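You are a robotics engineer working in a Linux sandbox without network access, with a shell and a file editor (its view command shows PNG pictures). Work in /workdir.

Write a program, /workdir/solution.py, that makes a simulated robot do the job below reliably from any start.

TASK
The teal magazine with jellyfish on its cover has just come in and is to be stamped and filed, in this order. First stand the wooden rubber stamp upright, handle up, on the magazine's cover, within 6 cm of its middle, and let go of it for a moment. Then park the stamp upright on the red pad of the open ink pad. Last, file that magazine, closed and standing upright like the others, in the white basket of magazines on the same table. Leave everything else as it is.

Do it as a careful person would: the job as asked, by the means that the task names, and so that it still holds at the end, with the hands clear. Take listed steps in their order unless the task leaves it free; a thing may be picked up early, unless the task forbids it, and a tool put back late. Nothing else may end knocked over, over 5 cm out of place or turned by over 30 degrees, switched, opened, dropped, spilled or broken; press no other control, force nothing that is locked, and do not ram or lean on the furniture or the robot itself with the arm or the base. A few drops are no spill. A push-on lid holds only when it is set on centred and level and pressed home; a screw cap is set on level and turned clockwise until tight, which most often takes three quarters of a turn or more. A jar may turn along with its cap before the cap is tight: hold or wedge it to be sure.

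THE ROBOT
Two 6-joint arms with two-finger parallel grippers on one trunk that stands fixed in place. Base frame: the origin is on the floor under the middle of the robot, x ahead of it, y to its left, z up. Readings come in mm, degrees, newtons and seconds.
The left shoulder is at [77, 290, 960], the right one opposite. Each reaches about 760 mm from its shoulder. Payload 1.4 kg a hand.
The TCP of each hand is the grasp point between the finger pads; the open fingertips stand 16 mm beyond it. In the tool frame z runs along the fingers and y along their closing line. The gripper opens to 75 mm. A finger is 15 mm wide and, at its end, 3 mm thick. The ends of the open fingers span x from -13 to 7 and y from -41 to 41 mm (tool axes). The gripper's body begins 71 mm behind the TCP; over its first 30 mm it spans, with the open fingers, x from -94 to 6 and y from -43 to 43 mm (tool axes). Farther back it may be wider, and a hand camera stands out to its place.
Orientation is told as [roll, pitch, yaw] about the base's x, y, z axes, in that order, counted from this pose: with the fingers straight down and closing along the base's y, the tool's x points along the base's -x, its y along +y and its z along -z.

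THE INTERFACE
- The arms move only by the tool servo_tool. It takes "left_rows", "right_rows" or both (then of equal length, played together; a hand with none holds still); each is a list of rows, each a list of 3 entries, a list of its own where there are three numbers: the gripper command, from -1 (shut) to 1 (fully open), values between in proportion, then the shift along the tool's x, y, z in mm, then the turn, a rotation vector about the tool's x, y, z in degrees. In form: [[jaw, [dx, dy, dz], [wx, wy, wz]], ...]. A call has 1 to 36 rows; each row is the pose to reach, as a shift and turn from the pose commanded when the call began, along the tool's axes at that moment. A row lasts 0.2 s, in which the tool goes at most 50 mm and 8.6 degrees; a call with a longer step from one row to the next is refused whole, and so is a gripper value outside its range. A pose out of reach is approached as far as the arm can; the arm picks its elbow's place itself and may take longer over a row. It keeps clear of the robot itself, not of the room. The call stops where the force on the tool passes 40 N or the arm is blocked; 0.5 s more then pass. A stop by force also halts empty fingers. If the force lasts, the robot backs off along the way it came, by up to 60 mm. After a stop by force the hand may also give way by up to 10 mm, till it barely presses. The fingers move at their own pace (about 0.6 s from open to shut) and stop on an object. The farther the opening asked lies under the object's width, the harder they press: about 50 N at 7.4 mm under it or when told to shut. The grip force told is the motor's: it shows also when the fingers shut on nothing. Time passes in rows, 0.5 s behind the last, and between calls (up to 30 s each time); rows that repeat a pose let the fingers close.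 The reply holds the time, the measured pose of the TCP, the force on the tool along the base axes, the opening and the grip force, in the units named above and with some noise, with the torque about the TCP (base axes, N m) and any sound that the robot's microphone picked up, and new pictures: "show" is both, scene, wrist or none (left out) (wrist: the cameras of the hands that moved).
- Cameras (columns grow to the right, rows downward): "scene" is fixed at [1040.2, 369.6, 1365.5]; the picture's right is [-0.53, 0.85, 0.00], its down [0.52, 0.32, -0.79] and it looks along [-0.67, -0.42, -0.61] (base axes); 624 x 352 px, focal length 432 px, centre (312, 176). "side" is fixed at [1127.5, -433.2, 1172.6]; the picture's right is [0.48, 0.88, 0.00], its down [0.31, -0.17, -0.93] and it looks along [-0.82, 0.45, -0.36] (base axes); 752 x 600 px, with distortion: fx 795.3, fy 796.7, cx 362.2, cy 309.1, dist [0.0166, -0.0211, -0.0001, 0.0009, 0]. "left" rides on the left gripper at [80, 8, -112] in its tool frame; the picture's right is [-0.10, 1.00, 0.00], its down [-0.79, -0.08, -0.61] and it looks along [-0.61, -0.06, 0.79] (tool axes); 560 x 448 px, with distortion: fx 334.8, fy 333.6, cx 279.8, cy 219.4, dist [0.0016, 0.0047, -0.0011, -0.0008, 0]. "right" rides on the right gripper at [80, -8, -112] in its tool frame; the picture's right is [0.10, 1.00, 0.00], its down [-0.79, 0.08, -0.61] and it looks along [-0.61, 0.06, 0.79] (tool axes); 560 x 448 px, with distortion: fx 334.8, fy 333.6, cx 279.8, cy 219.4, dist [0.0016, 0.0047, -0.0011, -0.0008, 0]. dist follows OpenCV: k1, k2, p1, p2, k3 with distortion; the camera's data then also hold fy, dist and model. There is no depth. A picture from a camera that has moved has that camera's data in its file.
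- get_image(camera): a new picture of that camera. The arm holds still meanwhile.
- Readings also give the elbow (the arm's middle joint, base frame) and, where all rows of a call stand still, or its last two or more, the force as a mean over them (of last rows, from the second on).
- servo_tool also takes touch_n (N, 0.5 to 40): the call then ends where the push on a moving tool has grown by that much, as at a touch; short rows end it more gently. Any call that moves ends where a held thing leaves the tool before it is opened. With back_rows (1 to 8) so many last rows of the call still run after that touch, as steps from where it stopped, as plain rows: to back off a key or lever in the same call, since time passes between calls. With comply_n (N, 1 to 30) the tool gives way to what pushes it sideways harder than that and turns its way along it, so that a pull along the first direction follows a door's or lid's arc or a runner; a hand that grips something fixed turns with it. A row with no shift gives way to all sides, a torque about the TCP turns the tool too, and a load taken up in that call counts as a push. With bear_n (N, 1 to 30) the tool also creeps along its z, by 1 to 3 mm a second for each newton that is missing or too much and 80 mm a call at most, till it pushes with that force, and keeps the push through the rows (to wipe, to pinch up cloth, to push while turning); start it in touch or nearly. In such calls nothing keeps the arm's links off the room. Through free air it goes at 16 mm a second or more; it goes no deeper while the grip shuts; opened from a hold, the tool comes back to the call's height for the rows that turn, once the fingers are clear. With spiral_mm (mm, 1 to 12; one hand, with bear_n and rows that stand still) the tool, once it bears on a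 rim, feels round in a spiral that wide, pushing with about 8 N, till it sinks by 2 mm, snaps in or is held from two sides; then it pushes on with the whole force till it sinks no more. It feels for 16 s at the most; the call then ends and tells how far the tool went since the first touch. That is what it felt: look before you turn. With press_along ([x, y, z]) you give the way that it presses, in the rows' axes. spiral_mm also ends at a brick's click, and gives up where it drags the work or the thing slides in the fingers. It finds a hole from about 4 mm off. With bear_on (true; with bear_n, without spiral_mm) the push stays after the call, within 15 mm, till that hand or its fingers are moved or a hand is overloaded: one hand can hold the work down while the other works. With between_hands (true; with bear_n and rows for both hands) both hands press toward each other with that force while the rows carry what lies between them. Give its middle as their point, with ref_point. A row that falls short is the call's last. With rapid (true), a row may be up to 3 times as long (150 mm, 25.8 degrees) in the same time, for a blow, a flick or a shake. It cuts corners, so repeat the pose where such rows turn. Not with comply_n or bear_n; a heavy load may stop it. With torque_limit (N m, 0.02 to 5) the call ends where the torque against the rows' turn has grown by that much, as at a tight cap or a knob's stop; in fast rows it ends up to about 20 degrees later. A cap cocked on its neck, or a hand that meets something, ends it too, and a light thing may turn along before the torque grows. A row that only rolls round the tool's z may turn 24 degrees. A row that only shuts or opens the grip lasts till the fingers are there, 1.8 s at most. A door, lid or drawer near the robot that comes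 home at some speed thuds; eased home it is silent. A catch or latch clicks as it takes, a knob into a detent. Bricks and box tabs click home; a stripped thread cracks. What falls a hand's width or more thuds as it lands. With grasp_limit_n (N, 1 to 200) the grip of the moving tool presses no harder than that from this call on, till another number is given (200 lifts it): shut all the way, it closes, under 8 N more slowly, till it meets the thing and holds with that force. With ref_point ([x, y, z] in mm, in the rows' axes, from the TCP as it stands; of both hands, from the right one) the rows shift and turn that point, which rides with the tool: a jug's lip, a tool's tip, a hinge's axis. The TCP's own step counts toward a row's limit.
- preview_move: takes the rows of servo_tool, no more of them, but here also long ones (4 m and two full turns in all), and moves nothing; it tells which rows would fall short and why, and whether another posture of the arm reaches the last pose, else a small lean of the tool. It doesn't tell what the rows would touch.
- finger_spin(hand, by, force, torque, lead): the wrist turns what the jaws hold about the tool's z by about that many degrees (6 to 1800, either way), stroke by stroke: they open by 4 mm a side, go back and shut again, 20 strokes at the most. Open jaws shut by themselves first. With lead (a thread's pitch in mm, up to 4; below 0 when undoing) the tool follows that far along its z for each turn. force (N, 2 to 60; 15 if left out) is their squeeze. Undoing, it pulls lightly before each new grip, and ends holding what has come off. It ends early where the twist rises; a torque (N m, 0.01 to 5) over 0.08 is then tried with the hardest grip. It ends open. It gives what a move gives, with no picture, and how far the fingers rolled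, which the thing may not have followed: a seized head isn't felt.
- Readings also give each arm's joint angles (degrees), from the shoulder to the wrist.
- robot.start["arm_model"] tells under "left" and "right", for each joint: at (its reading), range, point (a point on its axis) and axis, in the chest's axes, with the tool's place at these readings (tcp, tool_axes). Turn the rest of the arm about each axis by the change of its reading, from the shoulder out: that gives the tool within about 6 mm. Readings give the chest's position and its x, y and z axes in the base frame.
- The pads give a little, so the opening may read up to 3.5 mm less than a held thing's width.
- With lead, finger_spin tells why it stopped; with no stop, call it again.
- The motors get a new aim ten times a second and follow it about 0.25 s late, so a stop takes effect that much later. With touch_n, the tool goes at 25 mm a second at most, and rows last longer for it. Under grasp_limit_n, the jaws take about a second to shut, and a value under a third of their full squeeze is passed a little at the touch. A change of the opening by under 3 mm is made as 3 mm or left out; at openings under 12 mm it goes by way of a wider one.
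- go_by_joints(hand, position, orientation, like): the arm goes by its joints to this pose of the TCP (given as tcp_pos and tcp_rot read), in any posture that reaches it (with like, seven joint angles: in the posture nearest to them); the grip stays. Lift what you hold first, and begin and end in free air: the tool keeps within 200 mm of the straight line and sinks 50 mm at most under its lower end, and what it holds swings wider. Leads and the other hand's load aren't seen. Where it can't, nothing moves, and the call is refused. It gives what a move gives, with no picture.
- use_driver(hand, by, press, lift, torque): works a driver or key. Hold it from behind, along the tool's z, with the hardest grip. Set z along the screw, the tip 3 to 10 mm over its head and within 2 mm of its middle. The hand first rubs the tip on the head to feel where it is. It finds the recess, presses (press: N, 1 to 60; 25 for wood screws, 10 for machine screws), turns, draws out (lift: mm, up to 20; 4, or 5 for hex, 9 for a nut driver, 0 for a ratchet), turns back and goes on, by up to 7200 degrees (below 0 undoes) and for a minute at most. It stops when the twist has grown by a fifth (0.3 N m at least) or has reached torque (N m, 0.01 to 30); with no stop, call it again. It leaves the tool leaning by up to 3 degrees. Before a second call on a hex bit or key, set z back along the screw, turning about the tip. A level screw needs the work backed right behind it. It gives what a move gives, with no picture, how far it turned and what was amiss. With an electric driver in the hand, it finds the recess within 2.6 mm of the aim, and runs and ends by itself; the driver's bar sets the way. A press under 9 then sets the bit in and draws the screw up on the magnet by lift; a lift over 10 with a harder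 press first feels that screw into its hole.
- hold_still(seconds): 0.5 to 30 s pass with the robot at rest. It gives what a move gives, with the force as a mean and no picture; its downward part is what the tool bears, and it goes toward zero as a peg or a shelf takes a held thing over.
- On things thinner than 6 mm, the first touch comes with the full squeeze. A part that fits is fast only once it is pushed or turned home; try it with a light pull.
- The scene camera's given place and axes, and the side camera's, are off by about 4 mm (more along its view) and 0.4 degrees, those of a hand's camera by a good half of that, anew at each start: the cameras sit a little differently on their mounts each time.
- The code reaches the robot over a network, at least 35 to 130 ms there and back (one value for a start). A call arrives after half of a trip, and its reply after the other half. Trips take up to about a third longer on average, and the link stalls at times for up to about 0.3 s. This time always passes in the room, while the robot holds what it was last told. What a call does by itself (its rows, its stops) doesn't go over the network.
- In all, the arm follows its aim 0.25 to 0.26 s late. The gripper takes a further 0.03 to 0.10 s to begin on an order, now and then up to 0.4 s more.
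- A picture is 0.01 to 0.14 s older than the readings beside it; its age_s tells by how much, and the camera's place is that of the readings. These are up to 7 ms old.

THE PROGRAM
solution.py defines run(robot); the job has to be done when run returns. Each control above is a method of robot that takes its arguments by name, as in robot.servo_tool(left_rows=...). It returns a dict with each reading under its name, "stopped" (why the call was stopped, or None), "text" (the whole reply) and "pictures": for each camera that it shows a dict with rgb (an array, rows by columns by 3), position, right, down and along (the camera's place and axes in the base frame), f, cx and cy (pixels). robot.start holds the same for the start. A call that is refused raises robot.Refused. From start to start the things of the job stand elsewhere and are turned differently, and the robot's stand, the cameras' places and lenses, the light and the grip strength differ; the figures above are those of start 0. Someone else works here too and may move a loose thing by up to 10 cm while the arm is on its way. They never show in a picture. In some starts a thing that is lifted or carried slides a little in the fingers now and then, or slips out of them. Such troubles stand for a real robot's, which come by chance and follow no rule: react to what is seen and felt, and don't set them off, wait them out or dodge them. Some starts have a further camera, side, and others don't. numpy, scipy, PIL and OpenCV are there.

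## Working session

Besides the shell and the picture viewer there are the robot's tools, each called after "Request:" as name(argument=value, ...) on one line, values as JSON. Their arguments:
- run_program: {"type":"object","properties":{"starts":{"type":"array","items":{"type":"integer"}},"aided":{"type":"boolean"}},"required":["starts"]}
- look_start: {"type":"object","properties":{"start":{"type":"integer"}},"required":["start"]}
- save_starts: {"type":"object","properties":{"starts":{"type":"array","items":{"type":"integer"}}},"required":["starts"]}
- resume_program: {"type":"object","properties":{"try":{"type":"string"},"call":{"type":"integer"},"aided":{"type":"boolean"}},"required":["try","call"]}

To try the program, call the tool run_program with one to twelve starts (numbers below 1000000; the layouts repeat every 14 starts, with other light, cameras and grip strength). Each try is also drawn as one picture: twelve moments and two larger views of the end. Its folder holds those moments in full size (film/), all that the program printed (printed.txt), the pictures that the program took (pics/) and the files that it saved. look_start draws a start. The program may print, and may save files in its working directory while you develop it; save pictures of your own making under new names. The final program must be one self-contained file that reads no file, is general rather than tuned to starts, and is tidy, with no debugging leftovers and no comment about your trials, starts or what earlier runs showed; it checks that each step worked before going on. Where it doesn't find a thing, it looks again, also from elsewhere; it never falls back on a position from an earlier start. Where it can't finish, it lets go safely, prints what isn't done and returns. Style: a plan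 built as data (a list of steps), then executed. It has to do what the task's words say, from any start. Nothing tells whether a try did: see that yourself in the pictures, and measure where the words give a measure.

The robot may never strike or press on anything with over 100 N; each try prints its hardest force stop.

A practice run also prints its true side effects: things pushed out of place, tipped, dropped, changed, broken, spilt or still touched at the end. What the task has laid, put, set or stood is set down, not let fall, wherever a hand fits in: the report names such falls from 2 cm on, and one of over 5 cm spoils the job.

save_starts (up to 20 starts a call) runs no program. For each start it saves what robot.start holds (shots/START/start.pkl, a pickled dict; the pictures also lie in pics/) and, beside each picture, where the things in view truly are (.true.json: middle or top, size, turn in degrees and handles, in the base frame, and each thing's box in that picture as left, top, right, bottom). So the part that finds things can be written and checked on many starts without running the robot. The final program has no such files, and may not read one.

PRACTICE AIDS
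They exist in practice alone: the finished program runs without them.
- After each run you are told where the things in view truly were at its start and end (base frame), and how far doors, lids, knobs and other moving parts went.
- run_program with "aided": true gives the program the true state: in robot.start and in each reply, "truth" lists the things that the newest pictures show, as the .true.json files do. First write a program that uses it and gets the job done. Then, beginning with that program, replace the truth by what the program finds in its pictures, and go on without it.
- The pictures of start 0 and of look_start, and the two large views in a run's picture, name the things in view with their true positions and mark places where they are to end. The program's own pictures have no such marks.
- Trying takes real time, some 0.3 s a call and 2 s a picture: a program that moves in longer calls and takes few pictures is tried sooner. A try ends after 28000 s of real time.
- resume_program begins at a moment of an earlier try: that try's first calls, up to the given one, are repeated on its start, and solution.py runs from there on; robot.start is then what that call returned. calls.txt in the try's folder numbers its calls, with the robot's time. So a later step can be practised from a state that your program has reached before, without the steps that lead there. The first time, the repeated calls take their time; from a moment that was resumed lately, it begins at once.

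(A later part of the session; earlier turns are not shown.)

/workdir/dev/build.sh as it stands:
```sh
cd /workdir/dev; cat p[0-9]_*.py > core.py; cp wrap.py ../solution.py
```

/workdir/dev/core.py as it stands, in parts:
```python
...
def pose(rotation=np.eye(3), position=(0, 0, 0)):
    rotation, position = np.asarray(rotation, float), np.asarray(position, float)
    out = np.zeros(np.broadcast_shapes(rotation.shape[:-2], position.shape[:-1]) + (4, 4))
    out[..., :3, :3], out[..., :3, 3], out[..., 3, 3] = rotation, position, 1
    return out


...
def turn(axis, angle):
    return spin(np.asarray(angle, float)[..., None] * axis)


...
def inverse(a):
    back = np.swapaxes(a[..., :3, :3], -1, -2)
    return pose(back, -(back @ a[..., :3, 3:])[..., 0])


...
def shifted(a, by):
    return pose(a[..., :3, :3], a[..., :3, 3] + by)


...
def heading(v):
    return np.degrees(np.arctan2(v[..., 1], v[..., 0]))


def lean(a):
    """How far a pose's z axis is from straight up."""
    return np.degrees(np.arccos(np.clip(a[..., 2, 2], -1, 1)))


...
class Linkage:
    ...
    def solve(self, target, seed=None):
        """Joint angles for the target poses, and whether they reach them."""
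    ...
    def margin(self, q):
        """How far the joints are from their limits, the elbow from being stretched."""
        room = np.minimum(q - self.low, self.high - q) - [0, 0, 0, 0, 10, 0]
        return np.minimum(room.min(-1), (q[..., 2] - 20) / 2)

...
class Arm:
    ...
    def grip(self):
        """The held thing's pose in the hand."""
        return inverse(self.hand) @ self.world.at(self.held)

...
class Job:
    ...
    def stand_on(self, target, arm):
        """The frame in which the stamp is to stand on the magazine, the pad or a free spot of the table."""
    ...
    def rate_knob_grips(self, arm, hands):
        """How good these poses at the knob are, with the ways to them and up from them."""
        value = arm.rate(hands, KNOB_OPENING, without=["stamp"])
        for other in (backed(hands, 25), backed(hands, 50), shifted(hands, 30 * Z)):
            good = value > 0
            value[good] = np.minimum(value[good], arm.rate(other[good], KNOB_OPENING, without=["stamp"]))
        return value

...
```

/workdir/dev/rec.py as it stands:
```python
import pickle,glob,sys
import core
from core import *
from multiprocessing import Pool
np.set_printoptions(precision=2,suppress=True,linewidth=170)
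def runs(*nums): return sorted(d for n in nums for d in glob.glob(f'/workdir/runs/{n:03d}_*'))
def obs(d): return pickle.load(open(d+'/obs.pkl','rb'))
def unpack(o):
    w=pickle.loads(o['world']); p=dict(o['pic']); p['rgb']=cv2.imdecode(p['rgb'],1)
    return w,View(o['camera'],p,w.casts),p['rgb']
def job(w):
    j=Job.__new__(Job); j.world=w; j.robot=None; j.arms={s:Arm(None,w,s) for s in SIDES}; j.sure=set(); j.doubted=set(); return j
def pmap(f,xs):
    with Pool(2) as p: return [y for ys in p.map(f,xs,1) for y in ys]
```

View /workdir/view/a.png

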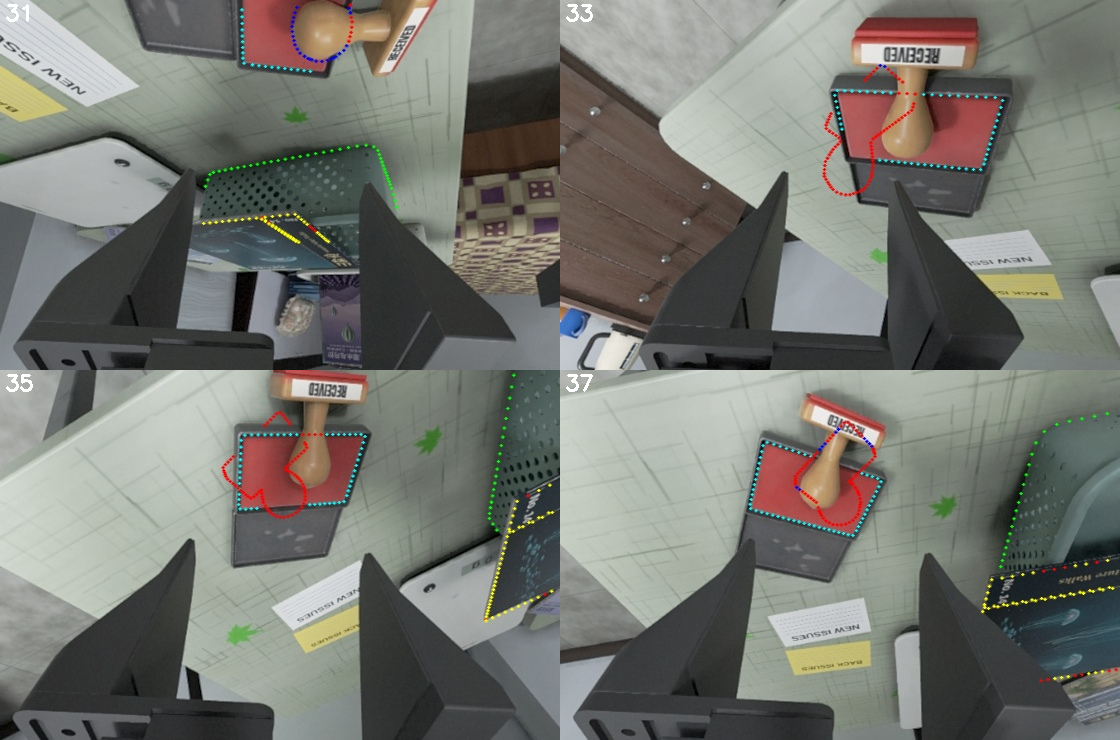

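```bash
cd /workdir/dev && sed -i 's/if best > 0.78 \* (view.camera in SIDES):.*/if best > 0.62:/' p3_vision.py && sh build.sh && cat > t33.py <<'E'
from rec import *
d=runs(11)[0]; O=obs(d); yaws=np.arange(0,360,4.)
for k in (11,13):
    w,v,_=unpack(O[k]); j=job(w); arm=j.arms['right']
    hands=j.stand_on('magazine',arm)@pose(turn(Z,yaws))@inverse(arm.grip())
    val=j.rate_knob_grips(arm,hands); i=np.argmax(val)
    print(k,'grip',arm.grip()[:3,3],'tilt',180-lean(hands[i]),'az',heading(hands[i][:3,2]),'best',val.max(),yaws[i]); print(val.round().astype(int).tolist())
    for h in (0,35):
        q,ok=arm.links.solve(shifted(hands[i],h*Z)); print(q,ok,arm.links.margin(q))
    print('now',arm.joints)
print(arm.links.low,arm.links.high)
E
python3 t33.py
```

```text
11 grip [16.35 -0.8  58.05] tilt 15.535678478547595 az 15.840775004447321 best 21.83623749970962 144.0
[-99, -99, -99, -99, -99, -99, -99, -99, -99, -99, -99, -99, -99, -99, -99, -99, -99, -99, -99, -99, -99, -99, 2, 7, 12, 16, 17, 18, 19, 20, 20, 21, 21, 21, 22, 22, 22, 22, 22, 21, 21, 21, 20, 19, 19, 18, 17, 16, 14, 13, 10, 6, -99, -99, -99, -99, -99, -99, -99, -99, -99, -99, -99, -99, -99, -99, -99, -99, -99, -99, -99, -99, -99, -99, -99, -99, -99, -99, -99, -99, -99, -99, -99, -99, -99, -99, -99, -99, -99, -99]
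[21.07 52.12 50.59 61.82 91.39  7.86] True 15.296662024363815
[21.07 53.55 39.97 71.02 91.39  7.86] True 9.983073277628417
now [ 26.22  48.07  41.34  76.61  80.85 -10.26]
13 grip [12.71  1.12 61.15] tilt 12.1467568360776 az 40.7008839353903 best 3.9397564171376054 180.0
[-99, -99, -99, -99, -99, -99, -99, -99, -99, -99, -99, -99, -99, -99, -99, -99, -99, -99, -99, -99, -99, -99, -99, -99, -99, -99, -99, -99, -99, -99, -99, -99, -99, -99, -1, -4, -2, 0, 1, 2, 2, 3, 3, 4, 4, 4, 4, 4, 4, 3, 0, -99, -99, -99, -99, -99, -99, -99, -99, -99, -99, -99, -99, -99, -99, -99, -99, -99, -99, -99, -99, -99, -99, -99, -99, -99, -99, -99, -99, -99, -99, -99, -99, -99, -99, -99, -99, -99, -99, -99]
[ 21.89  57.62  39.52  71.35  86.1  -22.66] True 9.757978094503063
[ 21.89  65.27  16.37  86.84  86.1  -22.66] True -1.8125094265388064
now [ 26.23  47.62  41.61  76.58  80.94 -10.26]
[-148.  -88.    2.  -88.    2. -118.] [173. 118. 175.  88. 178. 118.]
```

```bash
cd /workdir && ls dev && wc -l dev/p*.py && cat dev/build.sh && cat dev/p1_geom.py dev/p2_things.py
```

```text
T.npy
__pycache__
brief.sh
build.sh
col0.py
core.py
crop.py
dv.py
fitq.py
gt.py
gt3.pkl
inject.txt
kin.py
p1_geom.py
p2_things.py
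p3_vision.py
p4_motion.py
p5_job.py
peek.py
prof.pkl
rec.py
res.py
show.py
summ.py
t1.py
t10.py
t11.py
t12.py
t13.py
t14.py
t15.py
t16.py
t2.py
t20.py
t21.py
t22.py
t23.py
t24.py
t25.py
t26.py
t3.py
t30.py
t31.py
t32.py
t33.py
t4.py
t5.py
t6.py
t7.py
t8.py
t9.py
trace.py
v1
vis0.py
wrap.py
  234 dev/p1_geom.py
   99 dev/p2_things.py
  453 dev/p3_vision.py
  201 dev/p4_motion.py
  490 dev/p5_job.py
   15 dev/peek.py
 1492 total
cd /workdir/dev; cat p[0-9]_*.py > core.py; cp wrap.py ../solution.py
"""Stamp the jellyfish magazine, park the stamp on the ink pad, file the magazine.

One estimate holds the poses of the things and the errors of the cameras and of
the arms' joints; each picture refines it by fitting the things' outlines.
Grasps and paths are chosen by their clearance in that estimate.  The job is
the list PLAN at the end of the file.  Lengths are in mm, angles in degrees.
"""
import functools
import itertools
from collections import namedtuple

import cv2
import numpy as np
from scipy.spatial import cKDTree
from scipy.spatial.transform import Rotation

X, Y, Z = np.eye(3)
DOWN = np.diag([-1.0, 1.0, -1.0])       # the tool's axes at orientation [0, 0, 0]
SIDES = ("left", "right")


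class Trouble(Exception):
    """A step can't go on the way it began."""


# ---------------------------------------------------------------- geometry
# Poses are 4 x 4 matrices; the helpers also take stacks of them.

def pose(rotation=np.eye(3), position=(0, 0, 0)):
    rotation, position = np.asarray(rotation, float), np.asarray(position, float)
    out = np.zeros(np.broadcast_shapes(rotation.shape[:-2], position.shape[:-1]) + (4, 4))
    out[..., :3, :3], out[..., :3, 3], out[..., 3, 3] = rotation, position, 1
    return out


def spin(vector):
    """The rotation matrix of a rotation vector."""
    vector = np.asarray(vector, float)
    flat = Rotation.from_rotvec(vector.reshape(-1, 3), degrees=True).as_matrix()
    return flat.reshape(vector.shape + (3,))


def turn(axis, angle):
    return spin(np.asarray(angle, float)[..., None] * axis)


def turn_of(rotation):
    """The rotation vector of a rotation matrix."""
    flat = Rotation.from_matrix(rotation.reshape(-1, 3, 3)).as_rotvec(degrees=True)
    return flat.reshape(rotation.shape[:-1])


def inverse(a):
    back = np.swapaxes(a[..., :3, :3], -1, -2)
    return pose(back, -(back @ a[..., :3, 3:])[..., 0])


def place(a, points):
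    """Points given in the frame a, in the frame that a is given in."""
    return points @ np.swapaxes(a[..., :3, :3], -1, -2) + a[..., None, :3, 3]


def shifted(a, by):
    return pose(a[..., :3, :3], a[..., :3, 3] + by)


def nudged(a, by):
    """The pose shifted by by[:3] and turned about its own origin by by[3:]."""
    return pose(spin(by[..., 3:]) @ a[..., :3, :3], a[..., :3, 3] + by[..., :3])


def between(a, b):
    """The nudge that takes pose a to pose b."""
    rotation = b[..., :3, :3] @ np.swapaxes(a[..., :3, :3], -1, -2)
    return np.concatenate([b[..., :3, 3] - a[..., :3, 3], turn_of(rotation)], -1)


def apart(a, b):
    """How far two poses are from each other, a degree counting as 3 mm."""
    return norm(between(a, b) * [1, 1, 1, 3, 3, 3])


def norm(v):
    return np.linalg.norm(v, axis=-1)


def unit(v):
    return v / np.maximum(norm(v), 1e-9)[..., None]


def heading(v):
    return np.degrees(np.arctan2(v[..., 1], v[..., 0]))


def lean(a):
    """How far a pose's z axis is from straight up."""
    return np.degrees(np.arccos(np.clip(a[..., 2, 2], -1, 1)))


def wrapped(angle, period=360.0):
    return (angle + period / 2) % period - period / 2


def pairs(items):
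    return zip(items[:-1], items[1:])


def combinations(*choices):
    """Every combination of the choices, as one array for each of them."""
    return np.array(list(itertools.product(*choices)), float).T


def overlap(a, b):
    """The signed distance to where two shapes at right angles to each other overlap."""
    return np.hypot(np.maximum(a, 0), np.maximum(b, 0)) + np.minimum(np.maximum(a, b), 0)


def to_rectangle(p, half_x, half_y, corner=0.0):
    return overlap(abs(p[..., 0]) - half_x + corner, abs(p[..., 1]) - half_y + corner) - corner


def to_box(p, half_x, half_y, low, high):
    return overlap(to_rectangle(p, half_x, half_y), np.maximum(low - p[..., 2], p[..., 2] - high))


def rectangle(half_x, half_y, z, corner=0.0):
    """The vertices of a level rectangle, with rounded corners if asked."""
    steps = np.linspace(0, 90, 5) if corner else [45]
    return np.array([[sx * (half_x - corner), sy * (half_y - corner), z]
                     + corner * turn(Z, 90 * k + step) @ X
                     for k, (sx, sy) in enumerate([(1, 1), (-1, 1), (-1, -1), (1, -1)])
                     for step in steps])


def circle(radius, z):
    return turn(Z, np.arange(0, 360, 22.5)) @ (radius * X) + z * Z


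# ---------------------------------------------------------------- the robot's build

FULL_OPENING = 75.0
WRIST = np.array([-44.0, 0.0, -166.0])  # where the last two axes meet, in the tool frame


@functools.lru_cache(maxsize=64)
def hand_balls(opening):
    """Balls (x, y, z, radius) that fill the fingers, the body and the camera, in the tool frame."""
    balls, z = [], 13.5
    while z > -62:
        radius = np.interp(-z, [-13.5, 0, 60], [2.5, 3.3, 11.5])
        low = np.interp(-z, [-16, 0, 20, 40, 54], [-10, -19, -37, -62, -94]) + radius
        high = np.interp(-z, [-16, 65], [4.5, 8]) - radius
        for x in np.linspace(low, high, 2 + int((high - low) / (1.5 * radius))):
            balls += [(x, side * (opening / 2 + radius), z, radius) for side in (1, -1)]
        z -= 1.5 * radius
    balls += [(x, y, -78, 11) for x in np.linspace(-84, -3, 6) for y in np.linspace(-33, 33, 5)]
    balls += [(x, y, -66, 7) for x in (-87, 0) for y in np.linspace(-35, 35, 8)]
    balls += [(-44, 0, z, 31) for z in range(-100, -200, -18)] + [(-82, 0, -95, 14)]
    balls += [(x, 0, -122, 7) for x in range(-10, 80, 12)] + [(88, 0, -123, 22)]
    return np.array(balls, float)


def carried(a, balls):
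    """Balls given in the frame a, in the base frame."""
    centres = place(a, balls[:, :3])
    return np.concatenate([centres, np.broadcast_to(balls[:, 3:], centres.shape[:-1] + (1,))], -1)


class Linkage:
    """One arm's kinematics.  q is its six joint angles, or a stack of them."""

    def __init__(self, start, side):
        model = start["arm_model"][side]
        self.used = [i for i, axis in enumerate(model["axis"]) if any(axis)]
        chest = pose(np.transpose(start["chest axes"]), start["chest position"])
        self.rest = np.array(model["at"])[self.used]
        self.low, self.high = np.array(model["range"])[self.used].T
        self.points = place(chest, np.array(model["point"])[self.used])
        self.axes = unit(np.array(model["axis"])[self.used] @ chest[:3, :3].T)
        self.tool = chest @ pose(spin(turn_of(np.transpose(model["tool_axes"]))), model["tcp"])

    def chain(self, q):
        """The tool's pose, and a point on each joint's axis with the axis' direction."""
        frame, points, axes = pose(position=np.zeros(q.shape[:-1] + (3,))), [], []
        for i, (point, axis) in enumerate(zip(self.points, self.axes)):
            points.append(frame[..., :3, :3] @ point + frame[..., :3, 3])
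            axes.append(frame[..., :3, :3] @ axis)
            rotation = turn(axis, q[..., i] - self.rest[i])
            frame = frame @ pose(rotation, point - rotation @ point)
        return frame @ self.tool, np.stack(points, -2), np.stack(axes, -2)

    def forward(self, q):
        return self.chain(q)[0]

    def solve(self, target, seed=None):
        """Joint angles for the target poses, and whether they reach them."""
        if seed is None:
            wrist = place(target, WRIST[None])[..., 0, :]
            swing = heading(wrist - self.points[0]) - heading(self.points[3] - self.points[0])
            seed = np.zeros(target.shape[:-2] + (6,)) + [0, 25, 105, 10, 90, 0]
            seed[..., 0] = self.rest[0] + wrapped(swing) * self.axes[0, 2]
        q = np.broadcast_to(seed, target.shape[:-2] + (6,))
        weight = np.array([1, 1, 1, 3.5, 3.5, 3.5])
        for _ in range(30):
            tool, points, axes = self.chain(q)
            error = between(tool, target) * weight
            if np.all(norm(error) < 0.05):
                break
            swings = np.radians(np.cross(axes, tool[..., None, :3, 3] - points))
            rates = np.concatenate([swings, axes], -1) * weight
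            step = np.linalg.solve(rates @ np.swapaxes(rates, -1, -2) + 0.02 * np.eye(6),
                                   rates @ error[..., None])[..., 0]
            step /= np.maximum(1, abs(step).max(-1, keepdims=True) / 20)
            q = np.clip(q + step, self.low, self.high)
        return q, norm(error) < 0.5

    def margin(self, q):
        """How far the joints are from their limits, the elbow from being stretched."""
        room = np.minimum(q - self.low, self.high - q) - [0, 0, 0, 0, 10, 0]
        return np.minimum(room.min(-1), (q[..., 2] - 20) / 2)

    def balls(self, q):
        """Balls that fill the wrist and the forearm (the first 12), then the upper arm."""
        tool, points, axes = self.chain(q)
        shoulder, elbow, pitch = (points[..., i, :] for i in (1, 2, 3))
        wrist = place(tool, WRIST[None])[..., 0, :]
        out = unit(points[..., 4, :] - wrist)
        parts = [(wrist + out * d, 34) for d in (40, 62)] + [((pitch + wrist) / 2 + out * 45, 25)]
        parts += [(pitch + axes[..., 3, :] * d, 36) for d in (-15, 15)]
        parts += [(pitch + (elbow - pitch) * t, 33) for t in np.linspace(0.15, 1, 7)]
        parts += [(elbow + (shoulder - elbow) * t, 42) for t in np.linspace(0.15, 1, 7)]
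        return np.stack([np.concatenate([p, np.full(p.shape[:-1] + (1,), r)], -1)
                         for p, r in parts], -2)


# ---------------------------------------------------------------- the things
# The magazine's frame: origin in its middle, spine at -x, head at +y, cover at +z.
# The others' origins are in the middle of their feet; the basket's issues lean toward its +y.

TABLE = 720.0                           # the first guess of the table's height
HALF_WIDTH, HALF_HEIGHT, HALF_THICKNESS = 102.5, 137.5, 2.6
RIM, RIM_X, RIM_Y = 98.0, 135.5, 88.5   # both baskets
BASKET_FLOOR = 3.0
FRONT_FOOT, FRONT_LEAN = -37.0, 15.0    # the cover of the foremost filed issue
PAD_TOP, PAD_X, PAD_Y = 14.0, 51.0, 32.0
STAMP_X, STAMP_Y, STAMP_BLOCK, KNOB, KNOB_RADIUS = 31.0, 16.0, 17.0, 61.0, 15.0


def to_magazine(p):
    return to_box(p, HALF_WIDTH, HALF_HEIGHT, -HALF_THICKNESS, HALF_THICKNESS)


def to_walls(p):
    """The distance to a basket's tapering walls and its rolled rim."""
    z = p[..., 2]
    inset, half = np.interp(z, [0, 85, 90], [19, 9, 5]), np.interp(z, [85, 90], [2, 5])
    return overlap(abs(to_rectangle(p, RIM_X, RIM_Y, 35) + inset) - half, z - RIM)


def to_issues(p):
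    """The distance to the issues that stand in the basket."""
    y, z = p[..., 1], p[..., 2]
    slope = np.radians(FRONT_LEAN)
    front = (FRONT_FOOT - y) * np.cos(slope) + (z - BASKET_FLOOR) * np.sin(slope)
    back = y - 66 - 0.14 * z
    return overlap(overlap(abs(p[..., 0] - 4) - 110, np.maximum(front, back)),
                   z - np.interp(y, [35, 80], [271, 287]))


def to_stamp(p):
    z = p[..., 2]
    radius = np.interp(z, [33, 55, 69, 78], [8, KNOB_RADIUS, KNOB_RADIUS, 8])
    handle = overlap(norm(p[..., :2]) - radius, abs(z - 39) - 39)
    return np.minimum(to_box(p, STAMP_X, STAMP_Y, 0, STAMP_BLOCK), handle)


def stamp_parts():
    block = [rectangle(STAMP_X - 0.5, STAMP_Y - 0.5, z, 2.5) for z in (4, STAMP_BLOCK - 0.5)]
    neck = [circle(8, STAMP_BLOCK), circle(7, 33)]
    knob = [circle(r, z) for z, r in ((33, 7), (45, 10.7), (55, 14.1), (62, 15), (69, 13.5), (75, 8), (78, 1))]
    return [np.vstack(part) for part in (block, neck, knob)]


def stamp_balls():
    block = [(x, y, 6, 6) for x in np.linspace(-26, 26, 6) for y in (-11, 0, 11)]
    return np.array(block + [(0, 0, 22, 9), (0, 0, 38, 9), (0, 0, KNOB, KNOB_RADIUS + 1)], float)


def cover_parts():
    """The black title strip along the spine, and the teal picture beside it."""
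    return [rectangle((high - low) / 2, HALF_HEIGHT, HALF_THICKNESS) + (high + low) / 2 * X
            for low, high in ((-HALF_WIDTH, -67), (-65, HALF_WIDTH))]


def magazine_balls():
    x, y = combinations(np.linspace(-100, 100, 11), np.linspace(-135, 135, 15))
    return np.stack([x, y, 0 * x, 0 * x + HALF_THICKNESS], -1)


def stamp_rests():
    """Upright, fallen on a long side and fallen on a short side, with the knob over the origin."""
    fallen = [pose(rotation, height * Z - rotation @ (KNOB * Z) * [1, 1, 0])
              for rotation, height in ((turn(X, 91), STAMP_Y), (turn(Y, 109), 34.8))]
    return [(pose(), range(-90, 90, 15))] + [(rest, range(0, 360, 15)) for rest in fallen]


# parts: convex pieces whose outline is sought; tube: that outline is a line this thick, not an
# edge; spacing: of the points along it; radius: of its last part, roughly; rests: its poses on a
# surface, each with the turns to try; solid: the distance to it; balls: its shape when carried.
Shape = namedtuple("Shape", "parts tube spacing radius rests solid balls")
SQUARELY = range(-42, 43, 6)
SHAPES = {
    "magazine": Shape(cover_parts(), 0, 8, 130, [(pose(position=(RIM + HALF_THICKNESS) * Z), SQUARELY)],
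                      to_magazine, magazine_balls()),
    "basket": Shape([rectangle(RIM_X - 5, RIM_Y - 5, RIM - 5, 30)], 10, 10, 130, [(pose(), SQUARELY)],
                    lambda p: np.minimum(to_walls(p), to_issues(p)), None),
    "tray": Shape([np.vstack([rectangle(RIM_X - inset, RIM_Y - inset, z, 35 - inset)
                              for inset, z in ((18, 1), (1.5, 89.5), (0, 93), (1.5, 96.5), (5, RIM))])],
                  0, 10, 130, [(pose(), SQUARELY)], to_walls, None),
    "pad": Shape([rectangle(PAD_X, PAD_Y, PAD_TOP, 3)], 0, 5, 45, [(pose(), range(-90, 90, 15))],
                 lambda p: to_box(p, PAD_X + 4, PAD_Y + 4, 0, PAD_TOP + 2), None),
    "stamp": Shape(stamp_parts(), 0, 3, 15, stamp_rests(), to_stamp, stamp_balls()),
}
SURFACES = [("tray", RIM_X - 20, RIM_Y - 20, BASKET_FLOOR), ("pad", PAD_X, PAD_Y, PAD_TOP),
            ("magazine", HALF_WIDTH, HALF_HEIGHT, HALF_THICKNESS)]

# force: of the grip; widths: the openings at which the fingers hold the thing; lift: how far it is
# raised at first; slip: how far it may slide and turn about the TCP in one move (tool axes).
Hold = namedtuple("Hold", "force widths lift slip")
HOLDS = {"stamp": Hold(30, (12, 34), 15, np.array([2, 0.3, 2, 1.5, 12, 1.5])),
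         "magazine": Hold(200, (1.5, 9), 70, np.array([4, 0.3, 4, 1, 8, 1]))}
```

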